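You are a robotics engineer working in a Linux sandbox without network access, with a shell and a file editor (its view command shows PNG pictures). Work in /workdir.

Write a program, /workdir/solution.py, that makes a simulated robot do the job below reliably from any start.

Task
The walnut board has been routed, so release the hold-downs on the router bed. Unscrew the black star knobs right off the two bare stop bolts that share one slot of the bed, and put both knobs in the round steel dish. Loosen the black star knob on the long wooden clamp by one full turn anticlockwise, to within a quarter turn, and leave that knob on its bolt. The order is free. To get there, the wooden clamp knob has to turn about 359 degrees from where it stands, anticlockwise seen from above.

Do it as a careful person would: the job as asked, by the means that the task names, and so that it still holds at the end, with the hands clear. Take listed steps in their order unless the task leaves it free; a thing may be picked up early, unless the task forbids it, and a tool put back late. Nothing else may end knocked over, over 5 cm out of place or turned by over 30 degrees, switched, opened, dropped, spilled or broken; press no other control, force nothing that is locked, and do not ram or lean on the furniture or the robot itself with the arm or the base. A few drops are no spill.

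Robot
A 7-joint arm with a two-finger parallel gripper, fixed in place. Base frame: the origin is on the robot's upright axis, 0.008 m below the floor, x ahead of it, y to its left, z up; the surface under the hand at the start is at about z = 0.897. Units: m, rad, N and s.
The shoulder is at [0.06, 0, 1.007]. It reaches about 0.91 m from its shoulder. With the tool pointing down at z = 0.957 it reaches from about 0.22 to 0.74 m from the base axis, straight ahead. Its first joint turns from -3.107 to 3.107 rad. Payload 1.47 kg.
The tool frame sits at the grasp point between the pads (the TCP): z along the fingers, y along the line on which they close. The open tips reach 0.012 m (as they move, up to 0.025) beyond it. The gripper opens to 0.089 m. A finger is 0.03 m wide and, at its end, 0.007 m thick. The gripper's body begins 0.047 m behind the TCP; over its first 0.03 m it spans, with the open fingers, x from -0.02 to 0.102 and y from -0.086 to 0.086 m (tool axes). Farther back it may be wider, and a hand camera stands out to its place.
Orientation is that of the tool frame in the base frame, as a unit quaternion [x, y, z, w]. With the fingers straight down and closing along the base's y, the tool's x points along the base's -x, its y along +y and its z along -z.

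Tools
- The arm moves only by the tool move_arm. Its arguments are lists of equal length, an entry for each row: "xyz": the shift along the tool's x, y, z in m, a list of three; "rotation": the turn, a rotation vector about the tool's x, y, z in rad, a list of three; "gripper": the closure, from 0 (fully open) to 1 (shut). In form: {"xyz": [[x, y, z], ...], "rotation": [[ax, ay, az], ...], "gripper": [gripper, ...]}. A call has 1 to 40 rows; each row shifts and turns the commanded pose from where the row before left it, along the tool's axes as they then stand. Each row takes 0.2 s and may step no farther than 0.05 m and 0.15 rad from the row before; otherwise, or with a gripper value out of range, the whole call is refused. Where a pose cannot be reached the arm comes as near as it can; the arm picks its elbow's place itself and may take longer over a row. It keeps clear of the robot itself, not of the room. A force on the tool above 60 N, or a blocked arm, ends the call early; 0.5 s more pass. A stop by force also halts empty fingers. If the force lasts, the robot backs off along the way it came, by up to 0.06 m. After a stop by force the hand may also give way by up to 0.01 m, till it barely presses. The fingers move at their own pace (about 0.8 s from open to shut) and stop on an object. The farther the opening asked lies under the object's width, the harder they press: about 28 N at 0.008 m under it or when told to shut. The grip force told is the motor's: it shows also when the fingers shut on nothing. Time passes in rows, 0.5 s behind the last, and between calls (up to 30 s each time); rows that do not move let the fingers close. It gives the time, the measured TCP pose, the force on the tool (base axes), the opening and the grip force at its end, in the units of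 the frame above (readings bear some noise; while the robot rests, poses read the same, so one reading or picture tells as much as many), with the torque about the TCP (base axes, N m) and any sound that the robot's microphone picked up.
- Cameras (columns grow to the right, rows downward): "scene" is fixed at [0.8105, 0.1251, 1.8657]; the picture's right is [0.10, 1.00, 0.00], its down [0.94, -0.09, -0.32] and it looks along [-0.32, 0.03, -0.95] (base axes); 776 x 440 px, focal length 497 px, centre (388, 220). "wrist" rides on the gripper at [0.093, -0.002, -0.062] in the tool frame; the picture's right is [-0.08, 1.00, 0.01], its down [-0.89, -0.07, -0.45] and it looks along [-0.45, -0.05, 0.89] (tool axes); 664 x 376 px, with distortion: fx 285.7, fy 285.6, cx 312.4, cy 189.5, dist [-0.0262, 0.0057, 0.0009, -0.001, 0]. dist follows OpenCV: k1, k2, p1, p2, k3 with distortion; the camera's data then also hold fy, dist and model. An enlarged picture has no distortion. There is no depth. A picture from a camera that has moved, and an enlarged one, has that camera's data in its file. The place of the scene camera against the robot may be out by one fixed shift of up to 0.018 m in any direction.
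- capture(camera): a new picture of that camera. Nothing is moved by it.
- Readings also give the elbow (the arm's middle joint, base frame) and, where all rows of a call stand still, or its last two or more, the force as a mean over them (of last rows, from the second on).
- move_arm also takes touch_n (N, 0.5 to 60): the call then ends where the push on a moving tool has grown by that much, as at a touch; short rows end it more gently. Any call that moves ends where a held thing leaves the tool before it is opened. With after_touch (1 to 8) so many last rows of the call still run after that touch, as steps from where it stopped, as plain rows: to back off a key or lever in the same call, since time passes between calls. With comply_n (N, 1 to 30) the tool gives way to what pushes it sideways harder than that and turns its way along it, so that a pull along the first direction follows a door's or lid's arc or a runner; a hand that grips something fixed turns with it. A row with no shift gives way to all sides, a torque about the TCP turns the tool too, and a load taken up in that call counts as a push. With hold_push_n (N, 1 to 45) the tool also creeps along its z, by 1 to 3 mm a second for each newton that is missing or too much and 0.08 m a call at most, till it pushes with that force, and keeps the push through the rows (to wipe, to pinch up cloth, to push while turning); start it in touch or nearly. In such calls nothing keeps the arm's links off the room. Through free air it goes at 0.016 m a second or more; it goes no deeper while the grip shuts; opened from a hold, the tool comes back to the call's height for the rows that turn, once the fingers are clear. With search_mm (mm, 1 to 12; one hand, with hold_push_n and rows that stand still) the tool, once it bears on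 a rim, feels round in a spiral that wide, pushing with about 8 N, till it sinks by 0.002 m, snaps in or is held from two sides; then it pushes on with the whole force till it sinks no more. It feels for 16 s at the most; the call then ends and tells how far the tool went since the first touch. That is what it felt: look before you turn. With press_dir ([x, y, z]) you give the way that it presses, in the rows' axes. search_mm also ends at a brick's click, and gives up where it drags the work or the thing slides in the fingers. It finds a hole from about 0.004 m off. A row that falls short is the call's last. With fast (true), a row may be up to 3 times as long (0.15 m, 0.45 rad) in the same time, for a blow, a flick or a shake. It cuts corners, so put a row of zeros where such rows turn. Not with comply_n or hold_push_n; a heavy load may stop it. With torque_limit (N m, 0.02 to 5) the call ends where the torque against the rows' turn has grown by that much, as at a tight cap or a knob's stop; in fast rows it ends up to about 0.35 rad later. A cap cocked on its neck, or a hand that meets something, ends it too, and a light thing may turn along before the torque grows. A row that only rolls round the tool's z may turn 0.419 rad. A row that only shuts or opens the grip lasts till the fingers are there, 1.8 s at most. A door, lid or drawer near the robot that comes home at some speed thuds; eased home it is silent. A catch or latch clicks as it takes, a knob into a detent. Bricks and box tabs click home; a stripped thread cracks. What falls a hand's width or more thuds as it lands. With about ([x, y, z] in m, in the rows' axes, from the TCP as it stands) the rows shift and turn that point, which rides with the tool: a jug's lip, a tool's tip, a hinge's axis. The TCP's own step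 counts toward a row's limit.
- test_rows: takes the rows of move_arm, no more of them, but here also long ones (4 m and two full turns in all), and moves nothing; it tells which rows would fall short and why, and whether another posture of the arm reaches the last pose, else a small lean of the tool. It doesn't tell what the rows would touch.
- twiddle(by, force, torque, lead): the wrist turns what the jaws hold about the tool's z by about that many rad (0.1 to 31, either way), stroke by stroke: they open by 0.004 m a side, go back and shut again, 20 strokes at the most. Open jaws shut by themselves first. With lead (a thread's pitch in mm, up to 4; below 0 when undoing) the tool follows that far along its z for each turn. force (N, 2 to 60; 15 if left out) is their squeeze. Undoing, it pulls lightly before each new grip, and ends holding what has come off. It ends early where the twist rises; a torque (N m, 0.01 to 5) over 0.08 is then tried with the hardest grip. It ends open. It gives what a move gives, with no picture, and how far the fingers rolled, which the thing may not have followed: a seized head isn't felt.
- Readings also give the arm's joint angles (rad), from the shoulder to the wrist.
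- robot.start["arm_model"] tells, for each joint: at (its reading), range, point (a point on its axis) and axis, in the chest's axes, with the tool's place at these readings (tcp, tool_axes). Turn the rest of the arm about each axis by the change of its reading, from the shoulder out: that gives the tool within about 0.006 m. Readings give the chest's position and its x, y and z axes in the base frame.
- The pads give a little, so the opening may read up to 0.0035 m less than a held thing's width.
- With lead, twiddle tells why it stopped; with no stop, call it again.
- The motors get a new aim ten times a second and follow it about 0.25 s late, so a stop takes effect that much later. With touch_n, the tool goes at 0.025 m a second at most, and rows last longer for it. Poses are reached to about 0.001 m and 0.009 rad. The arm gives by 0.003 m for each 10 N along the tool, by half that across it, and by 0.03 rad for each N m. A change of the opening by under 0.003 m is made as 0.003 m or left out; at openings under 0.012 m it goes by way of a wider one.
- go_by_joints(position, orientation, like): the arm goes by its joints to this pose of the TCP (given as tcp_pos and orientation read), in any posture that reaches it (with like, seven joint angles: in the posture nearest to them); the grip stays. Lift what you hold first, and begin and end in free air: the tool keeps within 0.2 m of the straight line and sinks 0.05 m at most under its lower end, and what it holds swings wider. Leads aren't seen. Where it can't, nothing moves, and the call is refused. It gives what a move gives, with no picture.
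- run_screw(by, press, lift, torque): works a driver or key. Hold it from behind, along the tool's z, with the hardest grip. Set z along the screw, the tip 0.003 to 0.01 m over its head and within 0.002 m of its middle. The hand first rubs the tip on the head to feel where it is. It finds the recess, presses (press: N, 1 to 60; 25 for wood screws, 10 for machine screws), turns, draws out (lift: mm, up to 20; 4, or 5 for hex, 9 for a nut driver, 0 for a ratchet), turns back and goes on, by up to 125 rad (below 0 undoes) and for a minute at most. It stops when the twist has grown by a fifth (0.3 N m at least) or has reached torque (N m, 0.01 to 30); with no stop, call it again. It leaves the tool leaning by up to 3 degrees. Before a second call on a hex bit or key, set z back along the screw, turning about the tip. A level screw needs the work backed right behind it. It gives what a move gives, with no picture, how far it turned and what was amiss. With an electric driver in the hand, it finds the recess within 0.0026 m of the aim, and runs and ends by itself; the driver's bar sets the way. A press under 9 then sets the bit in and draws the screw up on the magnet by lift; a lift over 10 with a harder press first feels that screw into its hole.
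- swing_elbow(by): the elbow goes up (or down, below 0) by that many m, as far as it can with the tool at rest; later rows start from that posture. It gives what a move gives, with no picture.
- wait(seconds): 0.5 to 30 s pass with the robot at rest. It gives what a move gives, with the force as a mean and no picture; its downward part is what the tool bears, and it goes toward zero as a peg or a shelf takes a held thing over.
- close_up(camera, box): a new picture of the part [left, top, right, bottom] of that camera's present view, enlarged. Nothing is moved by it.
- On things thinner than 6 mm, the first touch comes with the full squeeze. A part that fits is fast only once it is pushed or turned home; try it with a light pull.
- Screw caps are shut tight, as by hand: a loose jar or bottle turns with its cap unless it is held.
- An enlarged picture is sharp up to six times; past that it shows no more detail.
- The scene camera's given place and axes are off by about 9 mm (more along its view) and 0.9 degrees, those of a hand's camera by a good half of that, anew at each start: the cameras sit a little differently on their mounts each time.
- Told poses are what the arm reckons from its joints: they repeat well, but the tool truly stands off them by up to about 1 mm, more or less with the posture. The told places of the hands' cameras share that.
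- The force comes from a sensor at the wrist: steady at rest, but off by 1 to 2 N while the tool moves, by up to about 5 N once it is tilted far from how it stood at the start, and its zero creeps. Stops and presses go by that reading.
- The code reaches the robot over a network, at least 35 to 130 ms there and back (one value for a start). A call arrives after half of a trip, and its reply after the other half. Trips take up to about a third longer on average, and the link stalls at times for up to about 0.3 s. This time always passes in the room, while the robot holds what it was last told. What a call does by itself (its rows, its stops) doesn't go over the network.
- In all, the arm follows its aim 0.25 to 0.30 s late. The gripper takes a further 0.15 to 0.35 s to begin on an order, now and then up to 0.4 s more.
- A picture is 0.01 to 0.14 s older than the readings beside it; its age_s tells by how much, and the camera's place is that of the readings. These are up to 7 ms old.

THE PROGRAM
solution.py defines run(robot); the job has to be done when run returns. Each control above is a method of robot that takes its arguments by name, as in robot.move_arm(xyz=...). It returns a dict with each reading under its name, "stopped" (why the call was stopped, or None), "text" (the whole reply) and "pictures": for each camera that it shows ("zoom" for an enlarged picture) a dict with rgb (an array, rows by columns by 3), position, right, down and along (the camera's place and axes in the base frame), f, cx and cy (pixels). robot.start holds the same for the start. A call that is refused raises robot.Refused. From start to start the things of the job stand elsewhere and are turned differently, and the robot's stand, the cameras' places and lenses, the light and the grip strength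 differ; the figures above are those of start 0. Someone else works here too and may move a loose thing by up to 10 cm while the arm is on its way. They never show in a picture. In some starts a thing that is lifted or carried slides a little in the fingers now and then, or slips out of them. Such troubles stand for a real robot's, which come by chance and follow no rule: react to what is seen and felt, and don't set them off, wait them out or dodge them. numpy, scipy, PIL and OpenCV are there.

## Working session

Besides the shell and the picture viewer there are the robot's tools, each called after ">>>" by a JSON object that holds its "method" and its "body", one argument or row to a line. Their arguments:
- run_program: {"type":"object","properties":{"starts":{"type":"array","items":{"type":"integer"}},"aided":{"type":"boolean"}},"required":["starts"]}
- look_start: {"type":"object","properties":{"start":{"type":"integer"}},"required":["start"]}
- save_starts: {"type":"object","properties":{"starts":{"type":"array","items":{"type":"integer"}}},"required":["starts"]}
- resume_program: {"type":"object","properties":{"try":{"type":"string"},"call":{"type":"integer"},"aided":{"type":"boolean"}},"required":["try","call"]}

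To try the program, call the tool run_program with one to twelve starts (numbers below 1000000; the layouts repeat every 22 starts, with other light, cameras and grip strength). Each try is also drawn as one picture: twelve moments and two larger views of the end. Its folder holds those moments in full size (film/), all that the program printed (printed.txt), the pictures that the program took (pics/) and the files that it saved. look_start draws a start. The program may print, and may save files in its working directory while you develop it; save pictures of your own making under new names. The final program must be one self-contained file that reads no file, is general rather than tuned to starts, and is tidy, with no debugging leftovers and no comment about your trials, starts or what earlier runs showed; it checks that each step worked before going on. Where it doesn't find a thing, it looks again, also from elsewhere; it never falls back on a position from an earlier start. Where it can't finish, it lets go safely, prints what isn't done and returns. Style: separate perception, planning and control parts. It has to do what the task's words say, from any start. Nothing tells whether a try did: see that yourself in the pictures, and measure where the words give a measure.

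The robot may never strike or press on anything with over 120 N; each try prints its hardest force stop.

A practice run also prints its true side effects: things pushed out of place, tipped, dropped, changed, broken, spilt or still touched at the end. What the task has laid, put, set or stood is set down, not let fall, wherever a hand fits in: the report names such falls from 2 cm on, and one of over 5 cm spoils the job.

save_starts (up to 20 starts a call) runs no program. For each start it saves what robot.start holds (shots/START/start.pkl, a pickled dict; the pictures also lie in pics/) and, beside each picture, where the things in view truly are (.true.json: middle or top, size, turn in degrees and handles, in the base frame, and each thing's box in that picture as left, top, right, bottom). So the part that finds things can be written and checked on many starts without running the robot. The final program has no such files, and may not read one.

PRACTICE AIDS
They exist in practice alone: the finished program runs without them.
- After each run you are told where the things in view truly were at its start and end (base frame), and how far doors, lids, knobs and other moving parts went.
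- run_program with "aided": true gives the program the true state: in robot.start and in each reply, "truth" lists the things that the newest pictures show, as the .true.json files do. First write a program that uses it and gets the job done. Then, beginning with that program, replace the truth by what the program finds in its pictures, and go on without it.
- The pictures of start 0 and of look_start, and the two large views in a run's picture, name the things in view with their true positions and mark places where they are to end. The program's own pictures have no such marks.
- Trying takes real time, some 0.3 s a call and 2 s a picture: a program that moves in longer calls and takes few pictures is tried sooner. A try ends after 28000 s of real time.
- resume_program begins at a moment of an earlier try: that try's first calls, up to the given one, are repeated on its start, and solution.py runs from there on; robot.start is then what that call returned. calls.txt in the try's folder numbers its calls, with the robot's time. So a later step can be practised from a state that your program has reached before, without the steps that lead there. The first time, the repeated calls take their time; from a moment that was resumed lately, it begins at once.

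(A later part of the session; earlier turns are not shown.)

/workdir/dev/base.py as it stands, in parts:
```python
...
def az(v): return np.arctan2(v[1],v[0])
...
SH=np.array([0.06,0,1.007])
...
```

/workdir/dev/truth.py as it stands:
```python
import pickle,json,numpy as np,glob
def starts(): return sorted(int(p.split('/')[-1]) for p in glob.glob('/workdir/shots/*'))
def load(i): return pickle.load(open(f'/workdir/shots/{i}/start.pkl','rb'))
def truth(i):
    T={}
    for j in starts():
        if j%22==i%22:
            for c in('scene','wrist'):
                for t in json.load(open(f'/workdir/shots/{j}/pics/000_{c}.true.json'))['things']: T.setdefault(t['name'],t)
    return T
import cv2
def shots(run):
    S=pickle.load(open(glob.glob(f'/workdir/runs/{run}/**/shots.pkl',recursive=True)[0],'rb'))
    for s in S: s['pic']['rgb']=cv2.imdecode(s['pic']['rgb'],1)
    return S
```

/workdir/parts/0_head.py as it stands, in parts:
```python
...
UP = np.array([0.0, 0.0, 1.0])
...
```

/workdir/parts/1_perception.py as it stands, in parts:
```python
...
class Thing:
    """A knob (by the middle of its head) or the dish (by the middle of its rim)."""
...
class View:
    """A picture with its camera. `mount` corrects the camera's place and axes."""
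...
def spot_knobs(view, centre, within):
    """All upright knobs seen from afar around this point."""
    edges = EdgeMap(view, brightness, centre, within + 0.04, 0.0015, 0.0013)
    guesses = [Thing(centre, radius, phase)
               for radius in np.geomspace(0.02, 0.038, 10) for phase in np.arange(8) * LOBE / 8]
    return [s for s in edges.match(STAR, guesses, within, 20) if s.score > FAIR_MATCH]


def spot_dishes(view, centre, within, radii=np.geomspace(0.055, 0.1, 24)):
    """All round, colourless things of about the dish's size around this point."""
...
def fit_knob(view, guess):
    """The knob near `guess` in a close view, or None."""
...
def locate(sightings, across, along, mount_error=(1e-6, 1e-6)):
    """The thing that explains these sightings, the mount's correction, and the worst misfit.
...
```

View /workdir/start0/pics/000_scene.png

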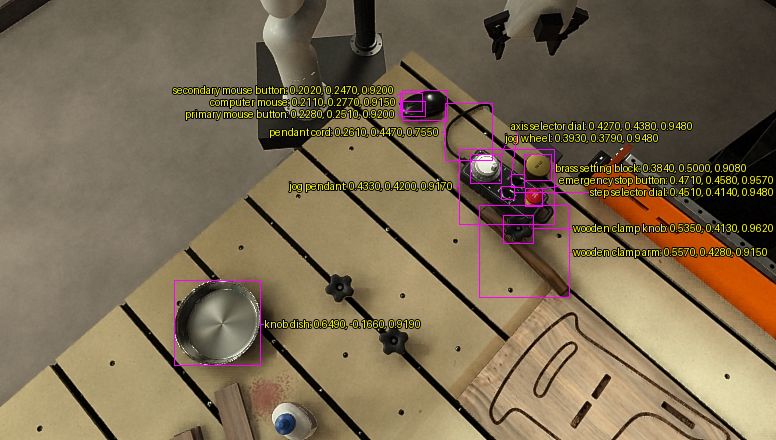

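View /workdir/runs/005_start4/film.png

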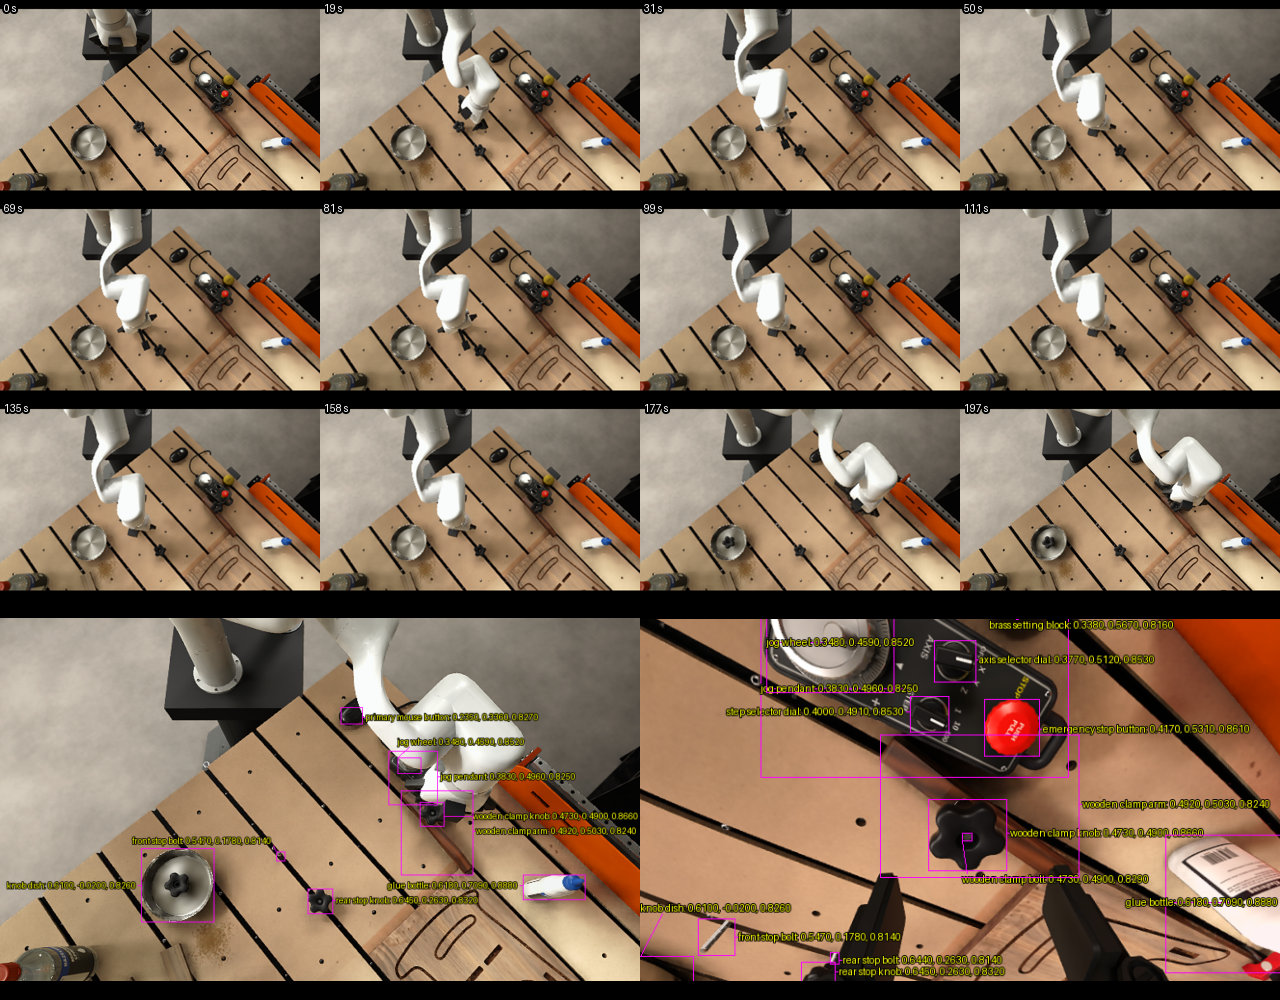

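```bash
cd /workdir && cat dev/tab2.py dev/reach.py; cd dev && python3 tab2.py; cut -c1-260 ../runs/005_start4/printed.txt | head -70
```

```text
import pickle,json,numpy as np,sys,glob
names={}
for i in sorted(int(p.split('/')[1]) for p in glob.glob('shots/*')):
    s=pickle.load(open(f'shots/{i}/start.pkl','rb'))
    T={}
    for c in('scene','wrist'):
        for t in json.load(open(f'shots/{i}/pics/000_{c}.true.json'))['things']: T[t['name']]=t
    for n,t in T.items(): names.setdefault(n,[]).append(t.get('size'))
    d=T.get('knob dish'); bed=d['foot_top_z'][0]
    def r(n): return '%.3f'%np.hypot(*T[n]['centre'][:2]) if n in T else '  -  '
    def h(n): return '%.3f'%(T[n]['centre'][2]-bed) if n in T else '  -  '
    def dd(a,b): return '%.3f'%np.hypot(*(np.array(T[a]['centre'])-T[b]['centre'])[:2]) if a in T and b in T else '  -  '
    print(i,'bed',bed,'tcp-bed %.3f'%(s['tcp_pos'][2]-bed),'r',r('front stop bolt'),r('rear stop bolt'),r('wooden clamp knob'),r('knob dish'),'h',h('front stop knob'),h('wooden clamp knob'),'dish',d['size'],'d',dd('front stop bolt','rear stop bolt'),dd('front stop bolt','wooden clamp knob'),dd('rear stop bolt','wooden clamp knob'),dd('front stop bolt','knob dish'),dd('emergency stop button','wooden clamp knob'),T.get('wooden clamp knob',{}).get('now'))
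for n,v in names.items(): print(n,len(v),v[0])
from truth import *
for i in range(22):
    s=load(i);T=truth(i);m=s['arm_model'];P=np.array(m['point'])
    sh=P[0]+s['chest position']
    L=np.linalg.norm(P[3]-P[1])+np.linalg.norm(P[4]-P[3])
    o=[]
    for n in('front stop bolt','rear stop bolt','wooden clamp knob','knob dish'):
        if n not in T: o.append('   -   ');continue
        c=np.array(T[n]['centre']);
        z=c[2]+(0.027 if 'bolt' in n else 0.006)
        r=np.hypot(*(c-sh)[:2])
        mx=np.sqrt(L**2-(z+0.247-sh[2])**2)+0.076
        o.append('%.3f/%+.3f'%(r,mx-r))
    print(i,np.round(sh,3),round(L,4),o)
view t 7.1 p [0.5919, 0.125, 0.8724] err [-0.1 -0.4 -0.6] [ 0.  -0.2  0.1] F [0.1, 0.1, 0.0] T [-0.03, 0.02, 0.01] w 0.0887 ff 0.1 j7 -2.423 
view t 9.2 p [0.5725, 0.1479, 0.8726] err [-0.2 -0.5 -0.4] [-0.   0.3 -0.1] F [-0.1, 0.2, -0.1] T [-0.03, -0.02, 0.0] w 0.0887 ff 0.0 j7 -2.185 
view t 11.8 p [0.5469, 0.1786, 0.8674] err [-0.1 -0.4 -0.6] [-0.   0.3 -0.1] F [0.0, -0.1, 0.0] T [0.01, 0.0, 0.0] w 0.0887 ff 0.1 j7 -2.11 
view t 15.1 p [0.5145, 0.2174, 0.8382] err [-0.4  0.1  0.2] [ 0.  -0.1  0.1] F [-0.4, 0.0, -0.1] T [0.01, -0.07, 0.01] w 0.0887 ff 0.0 j7 -1.805 
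view t 18.6 p [0.5144, 0.2167, 0.8309] err [-0.5 -0.6 -0.1] [-0.1 -0.1  0.1] F [-0.2, -0.2, 0.0] T [0.03, -0.03, 0.02] w 0.0887 ff 0.2 j7 -1.555 
closed t 22.7 p [0.5382, 0.1875, 0.8825] err [-1.1 -0.7 -0.5] [0.2 0.1 0.2] F [-0.1, 0.2, 0.2] T [-0.03, -0.02, 0.0] w 0.0 ff 18.3 j7 -2.061 
touch t 25.4 p [0.5391, 0.1883, 0.8677] err [-0.2  0.1 14.7] [0.2 0.2 0.2] F [-0.5, 0.1, 0.3] T [-0.03, -0.04, 0.0] w 0.0 ff 18.3 j7 -2.075 stopped in row 10: the force on the tool changed by as much as was asked; the commanded pose now lies on the row's line,
time_s: 25.4
tcp_pos: [0.5391, 0.1883, 0.8677]
orientation: [0.421, 0.907, 0.001, -0.002]
wrist_force: [-0.5, 0.1, 0.3]
torque: [-0.03, -0.04, 0.0]
width: 0.0
finger_force: 18.3
joint angles: [0.965, 0.323, -0.635, 2.002, 0.248, 0.892, -2.075]
elbow: [0.1608, 0.092, 1.2709]
joints allow a turn about the tool's z of: [5.585, -1.047]
chest position: [0.0001, 0.0001, 1.007]
chest axes: [[1.0, 0.0, 0.0], [0.0, 1.0, 0.0], [0.0, 0.0, 1.0]]
stopped in row 10: the force on the tool changed by as much as was asked; the commanded pose now lies on the row's line, as far along as the tool got
rest t 26.4 p [0.5392, 0.1883, 0.8677] err [0.1 0.  0. ] [0.2 0.1 0.2] F [-0.3, 0.0, 0.2] T [-0.01, -0.04, 0.01] w 0.0 ff 18.7 j7 -2.075 
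up t 27.3 p [0.5465, 0.1785, 0.8823] err [-0.5 -0.5 -0.7] [0.2 0.1 0.3] F [-0.1, 0.0, 0.2] T [0.0, -0.02, 0.0] w 0.0 ff 19.0 j7 -2.089 
down t 31.6 p [0.547, 0.1782, 0.8461] err [ 0.  -0.8  0.1] [-0.1  0.1  0.1] F [-0.2, -0.1, -0.3] T [0.0, -0.01, 0.01] w 0.0673 ff 0.1 j7 -0.372 
grip t 33.8 p [0.5468, 0.1784, 0.8458] err [-0.2 -0.6 -0.2] [-0.   0.1  0.2] F [-0.2, 0.1, 0.2] T [0.0, -0.03, 0.01] w 0.0484 ff 22.5 j7 -0.374 
turn t 38.1 p [0.5479, 0.1779, 0.8462] err [ 0.9 -1.1 -0.3] [-0.4 -0.1  0. ] F [2.1, -1.9, 0.0] T [-0.04, -0.01, -0.03] w 0.0484 ff 23.2 j7 -2.691 
pull t 39.4 p [0.547, 0.177, 0.8462] err [ 0.  -2.  -3.3] [-0.2 -0.1  0.3] F [3.0, -2.1, -5.0] T [-0.17, -0.08, -0.02] w 0.0484 ff 22.9 j7 -2.697 
[0.757, 0.337, -0.433, 2.012, 0.182, 0.829, -2.697] [3.03, -2.03, -4.54] [([0.545, 0.177, 0.814], None, None), ([0.545, 0.176, 0.832], 95.0, 0)]
grip t 45.8 p [0.5474, 0.1783, 0.8467] err [ 0.4 -0.7  0.2] [ 0.  -0.1 -0. ] F [2.0, -1.7, 1.6] T [0.0, 0.02, 0.03] w 0.0484 ff 23.8 j7 -0.375 
turn t 50.1 p [0.5463, 0.1785, 0.8469] err [-0.7 -0.5 -0.1] [-0.4 -0.1  0.4] F [0.1, -1.1, 3.1] T [-0.05, -0.02, -0.03] w 0.0484 ff 22.7 j7 -2.712 
pull t 51.3 p [0.5464, 0.1786, 0.8469] err [-0.6 -0.4 -3.1] [-0.3  0.   0.3] F [-0.1, -1.8, -4.3] T [-0.03, -0.05, 0.02] w 0.0484 ff 22.8 j7 -2.709 
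[0.798, 0.344, -0.475, 2.007, 0.202, 0.84, -2.709] [0.7, -1.39, -3.27] [([0.547, 0.178, 0.814], None, None), ([0.547, 0.179, 0.833], -121.0, 0)]
grip t 59.2 p [0.5468, 0.1782, 0.8463] err [-0.2 -0.8 -0.7] [ 0.  -0.1 -0. ] F [0.3, -2.3, 0.0] T [-0.06, -0.03, 0.01] w 0.0484 ff 22.5 j7 -0.375 
turn t 63.5 p [0.5481, 0.1782, 0.8463] err [ 1.1 -0.8 -1.2] [-0.4 -0.1  0.3] F [2.6, -1.0, -0.1] T [-0.29, 0.04, -0.02] w 0.0484 ff 23.1 j7 -2.698 
pull t 64.8 p [0.5469, 0.1774, 0.8464] err [-0.1 -1.6 -4.1] [-0.3  0.   0.3] F [2.4, -2.0, -3.4] T [-0.19, -0.05, -0.01] w 0.0484 ff 23.0 j7 -2.698 
[0.763, 0.34, -0.438, 2.007, 0.185, 0.834, -2.698] [2.52, -1.59, -3.29] [([0.546, 0.177, 0.814], None, None), ([0.545, 0.177, 0.833], 23.0, 0)]
grip t 71.2 p [0.5473, 0.1783, 0.8469] err [ 0.3 -0.7 -0.6] [-0.1 -0.  -0. ] F [0.1, -1.8, 2.4] T [-0.06, 0.01, 0.02] w 0.0484 ff 23.1 j7 -0.372 
turn t 75.4 p [0.5474, 0.1785, 0.8468] err [ 0.4 -0.5 -1.2] [-0.2 -0.1  0.1] F [0.3, -0.4, 2.7] T [-0.05, -0.03, -0.03] w 0.0484 ff 22.6 j7 -2.693 
pull t 76.7 p [0.547, 0.1781, 0.8468] err [ 0.  -0.9 -4.2] [-0.3 -0.2  0. ] F [0.2, -0.8, -4.6] T [-0.02, -0.06, 0.03] w 0.0484 ff 23.1 j7 -2.69 
[0.752, 0.337, -0.426, 2.011, 0.18, 0.831, -2.69] [1.14, -0.49, -3.68] [([0.546, 0.178, 0.814], None, None), ([0.548, 0.178, 0.834], 167.0, 0)]
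grip t 82.9 p [0.5474, 0.1787, 0.8461] err [ 0.4 -0.3 -1.9] [-0.1 -0.1 -0. ] F [-0.2, 0.2, 0.0] T [-0.05, -0.03, 0.0] w 0.0484 ff 22.6 j7 -0.365 
turn t 87.1 p [0.5477, 0.1788, 0.8464] err [ 0.7 -0.2 -2.1] [-0.4 -0.2  0.3] F [2.6, -1.3, 1.2] T [-0.06, 0.08, -0.02] w 0.0484 ff 23.1 j7 -2.702 
pull t 88.4 p [0.5468, 0.1778, 0.8466] err [-0.2 -1.2 -4.9] [-0.4 -0.1  0.3] F [2.9, -1.6, -3.7] T [-0.04, -0.06, 0.0] w 0.0484 ff 23.1 j7 -2.702 
[0.785, 0.342, -0.461, 2.011, 0.194, 0.833, -2.702] [2.85, -1.62, -3.61] [([0.546, 0.178, 0.814], None, None), ([0.545, 0.178, 0.834], -50.0, 0)]
grip t 94.6 p [0.5473, 0.1781, 0.8459] err [ 0.3 -0.9 -2.6] [-0.1 -0.1 -0. ] F [0.4, -2.3, 0.2] T [-0.06, -0.03, 0.01] w 0.0484 ff 23.4 j7 -0.37 
turn t 98.9 p [0.5467, 0.1788, 0.8462] err [-0.3 -0.2 -2.8] [-0.  -0.1  0. ] F [-0.6, 0.0, -0.2] T [-0.01, -0.04, 0.01] w 0.0484 ff 23.1 j7 -2.693 
pull t 100.1 p [0.5465, 0.1787, 0.8462] err [-0.5 -0.3 -5.8] [ 0.   0.  -0.1] F [0.5, -0.1, -5.3] T [0.07, -0.05, 0.03] w 0.0484 ff 22.7 j7 -2.693 
[0.754, 0.337, -0.428, 2.011, 0.187, 0.831, -2.693] [0.87, 0.31, -4.74] [([0.547, 0.178, 0.814], None, None), ([0.547, 0.177, 0.835], 94.0, 0)]
grip t 106.5 p [0.5471, 0.1783, 0.8464] err [ 0.1 -0.7 -2.6] [ 0.1 -0.1 -0. ] F [0.1, 0.1, 0.0] T [-0.02, 0.01, 0.01] w 0.0484 ff 22.9 j7 -0.37 
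turn t 110.8 p [0.5474, 0.1783, 0.8466] err [ 0.4 -0.7 -2.9] [-0.2  0.   0.3] F [0.1, -0.5, 3.1] T [-0.05, -0.03, -0.02] w 0.0484 ff 23.2 j7 -2.69 
pull t 112.1 p [0.5474, 0.1783, 0.8466] err [ 0.4 -0.7 -5.9] [-0.3  0.   0.1] F [2.6, -1.2, -2.5] T [-0.02, -0.08, 0.03] w 0.0484 ff 23.2 j7 -2.686 
[0.744, 0.337, -0.415, 2.007, 0.175, 0.833, -2.686] [2.56, -1.2, -2.41] [([0.546, 0.178, 0.814], None, None), ([0.547, 0.179, 0.836], -122.0, 0)]
grip t 118.5 p [0.5471, 0.1782, 0.846] err [ 0.1 -0.8 -3.5] [0.  0.  0.1] F [-0.1, 0.0, -0.1] T [-0.02, -0.04, 0.0] w 0.048 ff 22.3 j7 -0.368 
turn t 122.7 p [0.5471, 0.1782, 0.8464] err [ 0.1 -0.8 -3.6] [-0.4 -0.1  0.1] F [0.3, -2.4, 0.2] T [-0.07, -0.05, -0.02] w 0.048 ff 22.9 j7 -2.688 
pull t 124.0 p [0.5472, 0.1783, 0.8464] err [ 0.2 -0.7 -6.6] [-0.4 -0.1  0.3] F [2.3, -0.9, -3.8] T [-0.05, -0.07, -0.02] w 0.048 ff 21.7 j7 -2.69 
[0.744, 0.337, -0.417, 2.007, 0.176, 0.833, -2.69] [2.32, -0.86, -3.82] [([0.547, 0.178, 0.814], None, None), ([0.545, 0.177, 0.836], 21.0, 0)]
grip t 130.6 p [0.5471, 0.1782, 0.8463] err [ 0.1 -0.8 -3.7] [0.1 0.2 0.1] F [-0.1, 0.3, 0.0] T [-0.08, -0.04, 0.0] w 0.048 ff 22.6 j7 -0.36 
turn t 134.8 p [0.5469, 0.1785, 0.8466] err [-0.1 -0.5 -3.9] [-0.3  0.2  0.4] F [-1.2, -0.2, 2.6] T [-0.22, -0.03, -0.02] w 0.048 ff 22.3 j7 -2.698 
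pull t 136.1 p [0.5465, 0.1779, 0.8466] err [-0.5 -1.1 -6.9] [-0.3  0.3  0.1] F [-0.8, -0.5, -4.5] T [-0.2, -0.06, -0.02] w 0.048 ff 23.0 j7 -2.695 
[0.757, 0.34, -0.433, 2.004, 0.185, 0.841, -2.695] [0.1, 0.4, -3.94] [([0.546, 0.178, 0.814], None, None), ([0.548, 0.178, 0.837], 165.0, 0)]
grip t 142.5 p [0.5468, 0.1784, 0.8462] err [-0.2 -0.6 -4.3] [ 0.1 -0.1  0.1] F [-0.1, 0.2, 0.0] T [-0.05, -0.03, 0.0] w 0.048 ff 22.8 j7 -0.36 
turn t 146.8 p [0.5483, 0.1781, 0.8465] err [ 1.3 -0.9 -4.5] [-0.4 -0.1  0.3] F [1.3, -2.7, 1.6] T [-0.22, -0.02, -0.02] w 0.048 ff 23.0 j7 -2.7 
pull t 148.1 p [0.5475, 0.1773, 0.8466] err [ 0.5 -1.7 -7.4] [-0.4 -0.1  0.3] F [3.5, -2.3, -4.1] T [-0.21, -0.05, -0.01] w 0.048 ff 22.6 j7 -2.7 
[0.764, 0.34, -0.442, 2.005, 0.188, 0.834, -2.7] [3.35, -2.04, -3.99] [([0.546, 0.177, 0.814], None, None), ([0.545, 0.178, 0.837], -52.0, 0)]
grip t 154.1 p [0.5474, 0.1784, 0.846] err [ 0.4 -0.6 -5. ] [-0.1 -0.1  0.3] F [0.2, -2.2, -0.1] T [-0.05, -0.06, -0.02] w 0.048 ff 23.2 j7 -0.368 
turn t 158.3 p [0.5468, 0.1789, 0.8456] err [-0.2 -0.1 -5.9] [-0.2 -0.1  0.1] F [-0.2, 0.3, -0.1] T [-0.05, -0.03, 0.0] w 0.048 ff 23.3 j7 -2.7 
pull t 159.6 p [0.5466, 0.1789, 0.8488] err [-0.4 -0.1 -5.7] [-0.2 -0.1  0.1] F [-0.2, 0.2, -0.7] T [-0.03, -0.03, 0.0] w 0.048 ff 22.0 j7 -2.695 
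[0.771, 0.337, -0.445, 2.007, 0.188, 0.838, -2.695] [-0.15, 0.14, -0.62] [([0.547, 0.178, 0.814], None, None), ([0.547, 0.177, 0.84], 92.0, 0)]
10 time_s: 159.6
tcp_pos: [0.5466, 0.1789, 0.8488]
orientation: [0.112, 0.994, -0.002, 0.001]
```

```bash
cd /workdir/dev && cat > tab3.py <<'E'
from truth import *
from base import *
dg=lambda a:int(round(np.degrees(a)))
for i in range(22):
    s=load(i);T=truth(i)
    def k(n):
        for m in(n+' stop knob',n+' stop bolt'):
            if m in T: return np.array(T[m]['centre'])
    f,r=k('front'),k('rear');c=np.array(T['wooden clamp knob']['centre']);d=np.array(T['knob dish']['centre']);bed,rim=T['knob dish']['foot_top_z']
    if f is None or r is None: print(i,'missing');continue
    a=az(r-f)
    o=f'{i:2d} bed{bed:.2f} a{dg(a):4d} |'
    for p in(f,r,c,d): o+=f' {np.hypot(*(p-SH)[:2]):.2f}@{dg(az(p-SH)):4d}'
    o+=f' | d->f {dg(az(f-d)):4d} {np.hypot(*(f-d)[:2]):.2f} start {np.hypot(*(np.array(s["tcp_pos"])-SH)[:2]):.2f}@{dg(az(np.array(s["tcp_pos"])-SH))} h{s["tcp_pos"][2]-bed:.2f}|'
    for n,t in T.items():
        if 'foot_top_z' in t and t['foot_top_z'][1]-bed>0.085:
            p=np.array(t['centre'])
            o+=f' {n[:5]} h{t["foot_top_z"][1]-bed:.2f} d{np.hypot(*(p-d)[:2]):.2f}@{dg(az(p-d))}' if np.hypot(*(p-d)[:2])<0.36 else ''
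    print(o)
E
python3 tab3.py; python3 -c "
from truth import *
import json
s=load(0)
print(s.keys()); print(s['arm_model'])
T=truth(0)
for n in T: print(json.dumps(T[n])[:330])
"
```

```text
 0 bed0.90 a  40 | 0.55@   7 0.68@  13 0.63@  41 0.61@ -16 | d->f  100 0.23 start 0.48@65 h0.25|
 1 bed0.83 a  43 | 0.51@  22 0.64@  26 0.64@  53 0.54@  -1 | d->f  107 0.21 start 0.33@18 h0.31|
 2 bed0.83 a  38 | 0.55@  12 0.67@  17 0.65@  43 0.58@ -11 | d->f   99 0.22 start 0.46@28 h0.31|
 3 bed0.92 a  42 | 0.58@  22 0.72@  26 0.73@  52 0.66@   2 | d->f  124 0.23 start 0.40@38 h0.26| brush h0.11 d0.24@-170 glue  h0.19 d0.24@-91
 4 bed0.81 a  40 | 0.52@  20 0.64@  24 0.64@  50 0.55@  -2 | d->f  107 0.21 start 0.33@27 h0.30|
 5 bed0.83 a  51 | 0.52@  32 0.65@  36 0.66@  62 0.54@  12 | d->f  117 0.18 start 0.48@35 h0.29| lid h0.23 d0.21@54 miner h0.23 d0.21@54
 6 bed0.83 a  50 | 0.56@  21 0.68@  27 0.65@  52 0.52@  -2 | d->f   89 0.22 start 0.31@8 h0.27| lid h0.24 d0.29@47 glue  h0.17 d0.19@20
 7 bed0.89 a  38 | 0.53@  24 0.66@  27 0.70@  53 0.52@  -3 | d->f   99 0.24 start 0.37@87 h0.31| brush h0.10 d0.22@-64
 8 bed0.81 a  42 | 0.51@  31 0.64@  33 0.68@  58 0.48@  12 | d->f   99 0.17 start 0.40@30 h0.30| brush h0.09 d0.22@38
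 9 bed0.82 a  51 | 0.55@  30 0.68@  34 0.67@  59 0.53@   5 | d->f  102 0.23 start 0.43@33 h0.23| glue  h0.17 d0.20@43
10 bed0.92 a -53 | 0.53@ -68 0.67@ -64 0.71@ -37 0.43@ -91 | d->f  -17 0.22 start 0.48@-73 h0.23| miner h0.26 d0.23@-82
11 bed0.92 a  50 | 0.58@  30 0.72@  34 0.73@  60 0.45@  20 | d->f   60 0.16 start 0.27@24 h0.29| brush h0.11 d0.22@-32
12 bed0.83 a   3 | 0.38@   7 0.51@   6 0.62@  34 0.27@ -28 | d->f   52 0.22 start 0.35@39 h0.30| lid h0.24 d0.20@-12 miner h0.24 d0.20@-12
13 bed0.81 a  38 | 0.50@  23 0.63@  26 0.65@  52 0.47@  -3 | d->f   91 0.21 start 0.38@69 h0.22| lid h0.23 d0.26@42 miner h0.23 d0.26@42
14 bed0.81 a  45 | 0.51@  25 0.63@  29 0.64@  55 0.44@   1 | d->f   86 0.21 start 0.42@65 h0.27| brush h0.09 d0.29@41
15 bed0.82 a  49 | 0.49@  36 0.62@  39 0.66@  65 0.49@  15 | d->f  117 0.18 start 0.49@71 h0.21|
16 bed0.80 a  39 | 0.50@  27 0.63@  30 0.66@  55 0.55@   7 | d->f  122 0.20 start 0.49@52 h0.28| lid h0.23 d0.23@-85 miner h0.23 d0.23@-85
17 bed0.83 a  43 | 0.50@  27 0.63@  30 0.65@  56 0.42@   4 | d->f   80 0.20 start 0.33@-8 h0.29| miner h0.23 d0.32@41
18 bed0.79 a  42 | 0.53@  15 0.65@  20 0.63@  46 0.65@  -2 | d->f  128 0.21 start 0.40@-21 h0.23|
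19 missing
20 bed0.81 a  41 | 0.57@  13 0.69@  18 0.66@  43 0.61@  -9 | d->f  103 0.23 start 0.42@34 h0.23|
21 bed0.80 a  40 | 0.57@  16 0.69@  20 0.67@  44 0.52@  -2 | d->f   81 0.18 start 0.36@-10 h0.28| glue  h0.16 d0.22@-50 brush h0.09 d0.19@8
dict_keys(['stopped', 'text', 'time_s', 'tcp_pos', 'orientation', 'wrist_force', 'torque', 'width', 'finger_force', 'joint angles', 'elbow', 'chest position', 'chest axes', 'pictures', 'arm_model'])
{'at': [1.12591, 0.03176, 0.01676, 1.48632, -0.00052, 1.62333, -1.99823], 'range': [[-3.05433, 3.05433], [-2.02458, 2.05949], [-3.05433, 3.05433], [-0.05236, 3.15905], [-3.05433, 3.05433], [-1.65806, 3.10669], [-3.05433, 3.05433]], 'point': [[0.06, 0.0, 0.0], [0.06, 0.0, 0.0], [0.064, 0.0084, 0.2929], [0.0858, 0.0561, 0.2912], [0.2261, 0.3636, 0.3867], [0.2261, 0.3636, 0.3867], [0.2577, 0.4327, 0.2897]], 'axis': [[0.0, 0.0, 1.0], [-0.9027, 0.4303, 0.0], [0.0137, 0.0287, 0.9995], [-0.9098, 0.4151, 0.0005], [0.4145, 0.9085, 0.0528], [-0.9098, 0.4151, 0.0001], [0.0, 0.0003, -1.0]], 'slides': [False, False, False, False, False, False, False], 'tcp': [0.2577, 0.4328, 0.1399], 'tool_axes': [[-1.0, 0.0007, 0.0], [0.0007, 1.0, 0.0003], [0.0, 0.0003, -1.0]]}
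{"name": "front stop bolt", "centre": [0.608, 0.063, 0.905], "handles": [[0.608, 0.063, 0.916]], "moves": "slides", "axis": [0.77, 0.64, 0.0], "now": -0.4656, "shut_open": [-0.474, 0.99]}
{"name": "knob dish", "centre": [0.649, -0.166, 0.919], "size": [0.157, 0.153, 0.043], "yaw": 180.0, "tilt": 0, "foot_top_z": [0.897, 0.94], "box": [174, 280, 260, 365]}
{"name": "wooden clamp knob", "centre": [0.535, 0.413, 0.962], "handles": [[0.535, 0.413, 0.968]], "moves": "turns", "axis": [0.0, 0.0, 1.0], "pivot": [0.535, 0.413, 0.927], "now": -127.2, "shut_open": [-180.0, 1800.0], "box": [503, 215, 533, 243]}
{"name": "jog wheel", "centre": [0.393, 0.379, 0.948], "handles": [[0.403, 0.39, 0.97]], "moves": "turns", "axis": [0.0, 0.0, -1.0], "pivot": [0.392, 0.379, 0.937], "now": 0.0, "shut_open": [0.0, 360.0], "box": [470, 154, 501, 183]}
{"name": "axis selector dial", "centre": [0.427, 0.438, 0.948], "handles": [[0.427, 0.438, 0.953]], "moves": "turns", "axis": [0.0, 0.0, -1.0], "pivot": [0.427, 0.438, 0.937], "now": -15.0, "shut_open": [-45.0, 45.0], "box": [511, 174, 524, 187]}
{"name": "step selector dial", "centre": [0.451, 0.414, 0.948], "handles": [[0.451, 0.414, 0.953]], "moves": "turns", "axis": [0.0, 0.0, -1.0], "pivot": [0.451, 0.414, 0.937], "now": 0.0, "shut_open": [-35.0, 35.0], "box": [501, 186, 514, 199]}
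{"name": "brass setting block", "centre": [0.384, 0.5, 0.908], "size": [0.054, 0.054, 0.021], "yaw": -50.0, "tilt": 0, "foot_top_z": [0.897, 0.918], "box": [524, 154, 551, 180]}
{"name": "computer mouse", "centre": [0.211, 0.277, 0.915], "size": [0.104, 0.06, 0.036], "yaw": -81.0, "tilt": 0, "foot_top_z": [0.897, 0.933], "box": [402, 90, 447, 120]}
{"name": "jog pendant", "centre": [0.433, 0.42, 0.917], "size": [0.074, 0.222, 0.039], "yaw": -45.0, "tilt": 0, "foot_top_z": [0.897, 0.937], "box": [459, 149, 554, 224]}
{"name": "emergency stop button", "centre": [0.471, 0.458, 0.957], "handles": [[0.471, 0.458, 0.966]], "moves": "slides", "axis": [0.0, 0.0, -1.0], "now": 0.0, "shut_open": [0.0, 0.005], "box": [525, 188, 542, 206]}
{"name": "primary mouse button", "centre": [0.228, 0.251, 0.92], "handles": [[0.228, 0.251, 0.924]], "moves": "slides", "axis": [0.0, 0.0, -1.0], "now": -0.0, "shut_open": [0.0, 0.002], "box": [401, 101, 425, 116]}
{"name": "scroll wheel", "centre": [0.215, 0.249, 0.92], "handles": [[0.215, 0.249, 0.928]], "moves": "turns", "axis": [-0.99, -0.16, 0.0], "pivot": [0.215, 0.249, 0.92], "now": 0.0, "shut_open": [0.0, 360.0]}
{"name": "secondary mouse button", "centre": [0.202, 0.247, 0.92], "handles": [[0.202, 0.247, 0.924]], "moves": "slides", "axis": [0.0, 0.0, -1.0], "now": -0.0, "shut_open": [0.0, 0.002], "box": [400, 93, 422, 111]}
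{"name": "wooden clamp arm", "centre": [0.557, 0.428, 0.915], "handles": [[0.595, 0.453, 0.92]], "moves": "turns", "axis": [0.0, 0.0, 1.0], "pivot": [0.535, 0.413, 0.897], "now": 0.0, "shut_open": [0.0, 80.0], "box": [479, 205, 569, 297]}
{"name": "pendant cord", "centre": [0.261, 0.447, 0.755], "corners": [[0.332, 0.539, 0.746], [0.206, 0.446, 0.805], [0.264, 0.327, 0.902], [0.354, 0.341, 0.914]], "top_z": 0.914, "box": [445, 103, 492, 160]}
{"name": "rear stop bolt", "centre": [0.717, 0.155, 0.905], "handles": [[0.717, 0.155, 0.916]], "moves": "slides", "axis": [0.77, 0.64, 0.0], "now": -0.6415, "shut_open": [-0.793, 0.671]}
{"name": "front stop knob", "centre": [0.607, 0.064, 0.925], "size": [0.053, 0.054, 0.026], "yaw": -50.0, "tilt": 0, "foot_top_z": [0.912, 0.938], "handles": [[0.608, 0.063, 0.932]], "box": [375, 250, 398, 274]}
```

```bash
cd /workdir/dev && cat > t4.py <<'E'
from truth import *
exec(open('../parts/0_head.py').read()+open('../parts/1_perception.py').read())
import time
rng=np.random.default_rng(0)
for run in(3,5,13):
    S=shots(f'006_start{run}');T=S[-1]['truth'];mount=np.zeros(6)
    for tag,n in(('front','front stop knob'),('rear','rear stop knob'),('clamp','wooden clamp knob')):
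        c=np.array(T[n]['handles'][0]);t=time.time()
        G=[fit_knob(View(s['pic'],mount),Thing(c+rng.uniform(-.008,.008,3),0.0265)) for s in S if s['tag']==tag]
        g=[s for s in G if s]
        k,m,mis=locate(g,0.0004,0.0012,(0.005,0.008) if tag=='front' else (1e-6,1e-6)) if len(g)>1 else (g[0].thing,0,0)
        mount=mount+m
        print(run,tag,[s and round(s.score,2) for s in G],np.round((k.centre-c)*1e3,1),round(k.radius*1e3,2),'mis',round(mis,1),'t',round(time.time()-t,1))
    g=[]
    d=T['knob dish'];dc=np.array(d['centre']);dc[2]=d['foot_top_z'][1]
    for s in S:
        if s['tag']=='dish':
            r=spot_dishes(View(s['pic'],mount),dc+0.006*UP,0.13)
            print('    dz %.3f'%(s['p'][2]-dc[2]),[(round(x.score,2),np.round((x.thing.centre-dc)[:2]*1e3,1).tolist(),round(float(x.thing.radius)*1e3,1)) for x in r]);g+=r[:1]
    k,_,mis=locate(g,0.001,0.002);print('  dish',np.round((k.centre-dc)*1e3,1),round(k.radius*1e3,1),d['size'],round(mis,1))
    st=load(run);v=View(st['pictures']['scene']);t=time.time()
    c=np.array([0.06,0,st['tcp_pos'][2]-0.24])
    print('  scene',[(round(s.score,2),np.round(s.thing.centre[:2],2).tolist()) for s in spot_knobs(v,c,0.85)+spot_dishes(v,c,0.85)],round(time.time()-t,1))
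E
python3 t4.py
```

```text
3 front [0.73, 0.76, 0.68, 0.77, 0.7] [-0.1  0.4 -0.1] 28.34 mis 1.2 t 2.5
3 rear [0.77, 0.77, 0.76] [-1.  -0.2  0.6] 28.21 mis 0.8 t 1.4
3 clamp [None, 0.58, 0.74] [-0.9 -0.5  1. ] 28.09 mis 0.1 t 1.3
    dz 0.044 []
    dz 0.044 [(0.4, [-6.0, 8.0], 71.3)]
    dz 0.087 [(0.59, [-3.2, 3.2], 72.2)]
    dz 0.027 [(0.48, [-6.0, 8.0], 70.2)]
    dz 0.027 [(0.55, [-4.0, 4.8], 69.8)]
    dz 0.094 [(0.63, [-3.2, 2.8], 72.4)]
  dish [-0.7 -0.6 -0.4] 75.9 [0.15, 0.147, 0.049] 0.4
  scene [(0.64, [0.61, 0.21]), (0.58, [0.72, 0.32]), (0.44, [0.51, 0.59]), (0.5, [0.74, 0.01])] 5.6
5 front [0.74, 0.77, 0.68, 0.78, 0.71] [ 0.2  0.5 -0.3] 25.16 mis 0.9 t 2.2
5 rear [0.74, 0.77, 0.72, 0.76, 0.78] [-0.   0.7 -0.2] 25.2 mis 0.7 t 2.2
5 clamp [None, None, 0.79, 0.77, 0.75] [-0.4 -0.  -0.8] 25.27 mis 0.6 t 2.3
    dz 0.050 [(0.47, [-12.0, 14.0], 68.0)]
    dz 0.044 [(0.47, [-7.2, 8.0], 68.4)]
    dz 0.100 [(0.62, [-3.2, 2.8], 70.2)]
    dz 0.040 [(0.53, [-6.0, 5.2], 67.9)]
    dz 0.040 [(0.42, [-3.6, 2.8], 68.5)]
    dz 0.100 [(0.65, [-2.8, 2.8], 70.0)]
  dish [-1.8 -0.9 -1.4] 73.1 [0.146, 0.142, 0.037] 1.6
  scene [(0.62, [0.49, 0.27]), (0.61, [0.57, 0.36]), (0.36, [0.36, 0.57]), (0.64, [0.57, 0.1])] 5.8
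13 front [0.72, 0.76, 0.71, 0.77, 0.71] [ 0.1  0.4 -1.1] 24.89 mis 0.8 t 2.3
13 rear [0.73, 0.76, 0.68, 0.75, 0.75] [ 0.4  0.5 -0.9] 24.78 mis 1.0 t 2.2
13 clamp [None, 0.55, 0.77, 0.76, 0.75] [ 0.6 -0.2 -0.9] 24.84 mis 0.7 t 2.2
    dz 0.047 []
    dz 0.045 [(0.54, [-0.8, 10.8], 70.8)]
    dz 0.100 [(0.72, [-0.8, 4.8], 72.4)]
    dz 0.040 [(0.63, [0.0, 8.0], 70.4)]
    dz 0.039 [(0.67, [0.0, 4.8], 70.9)]
    dz 0.100 [(0.73, [0.0, 4.0], 72.8)]
  dish [-0.5  0.7 -0.6] 75.6 [0.15, 0.146, 0.042] 0.5
  scene [(0.56, [0.61, 0.27]), (0.55, [0.5, 0.18]), (0.64, [0.5, -0.04])] 5.6
```

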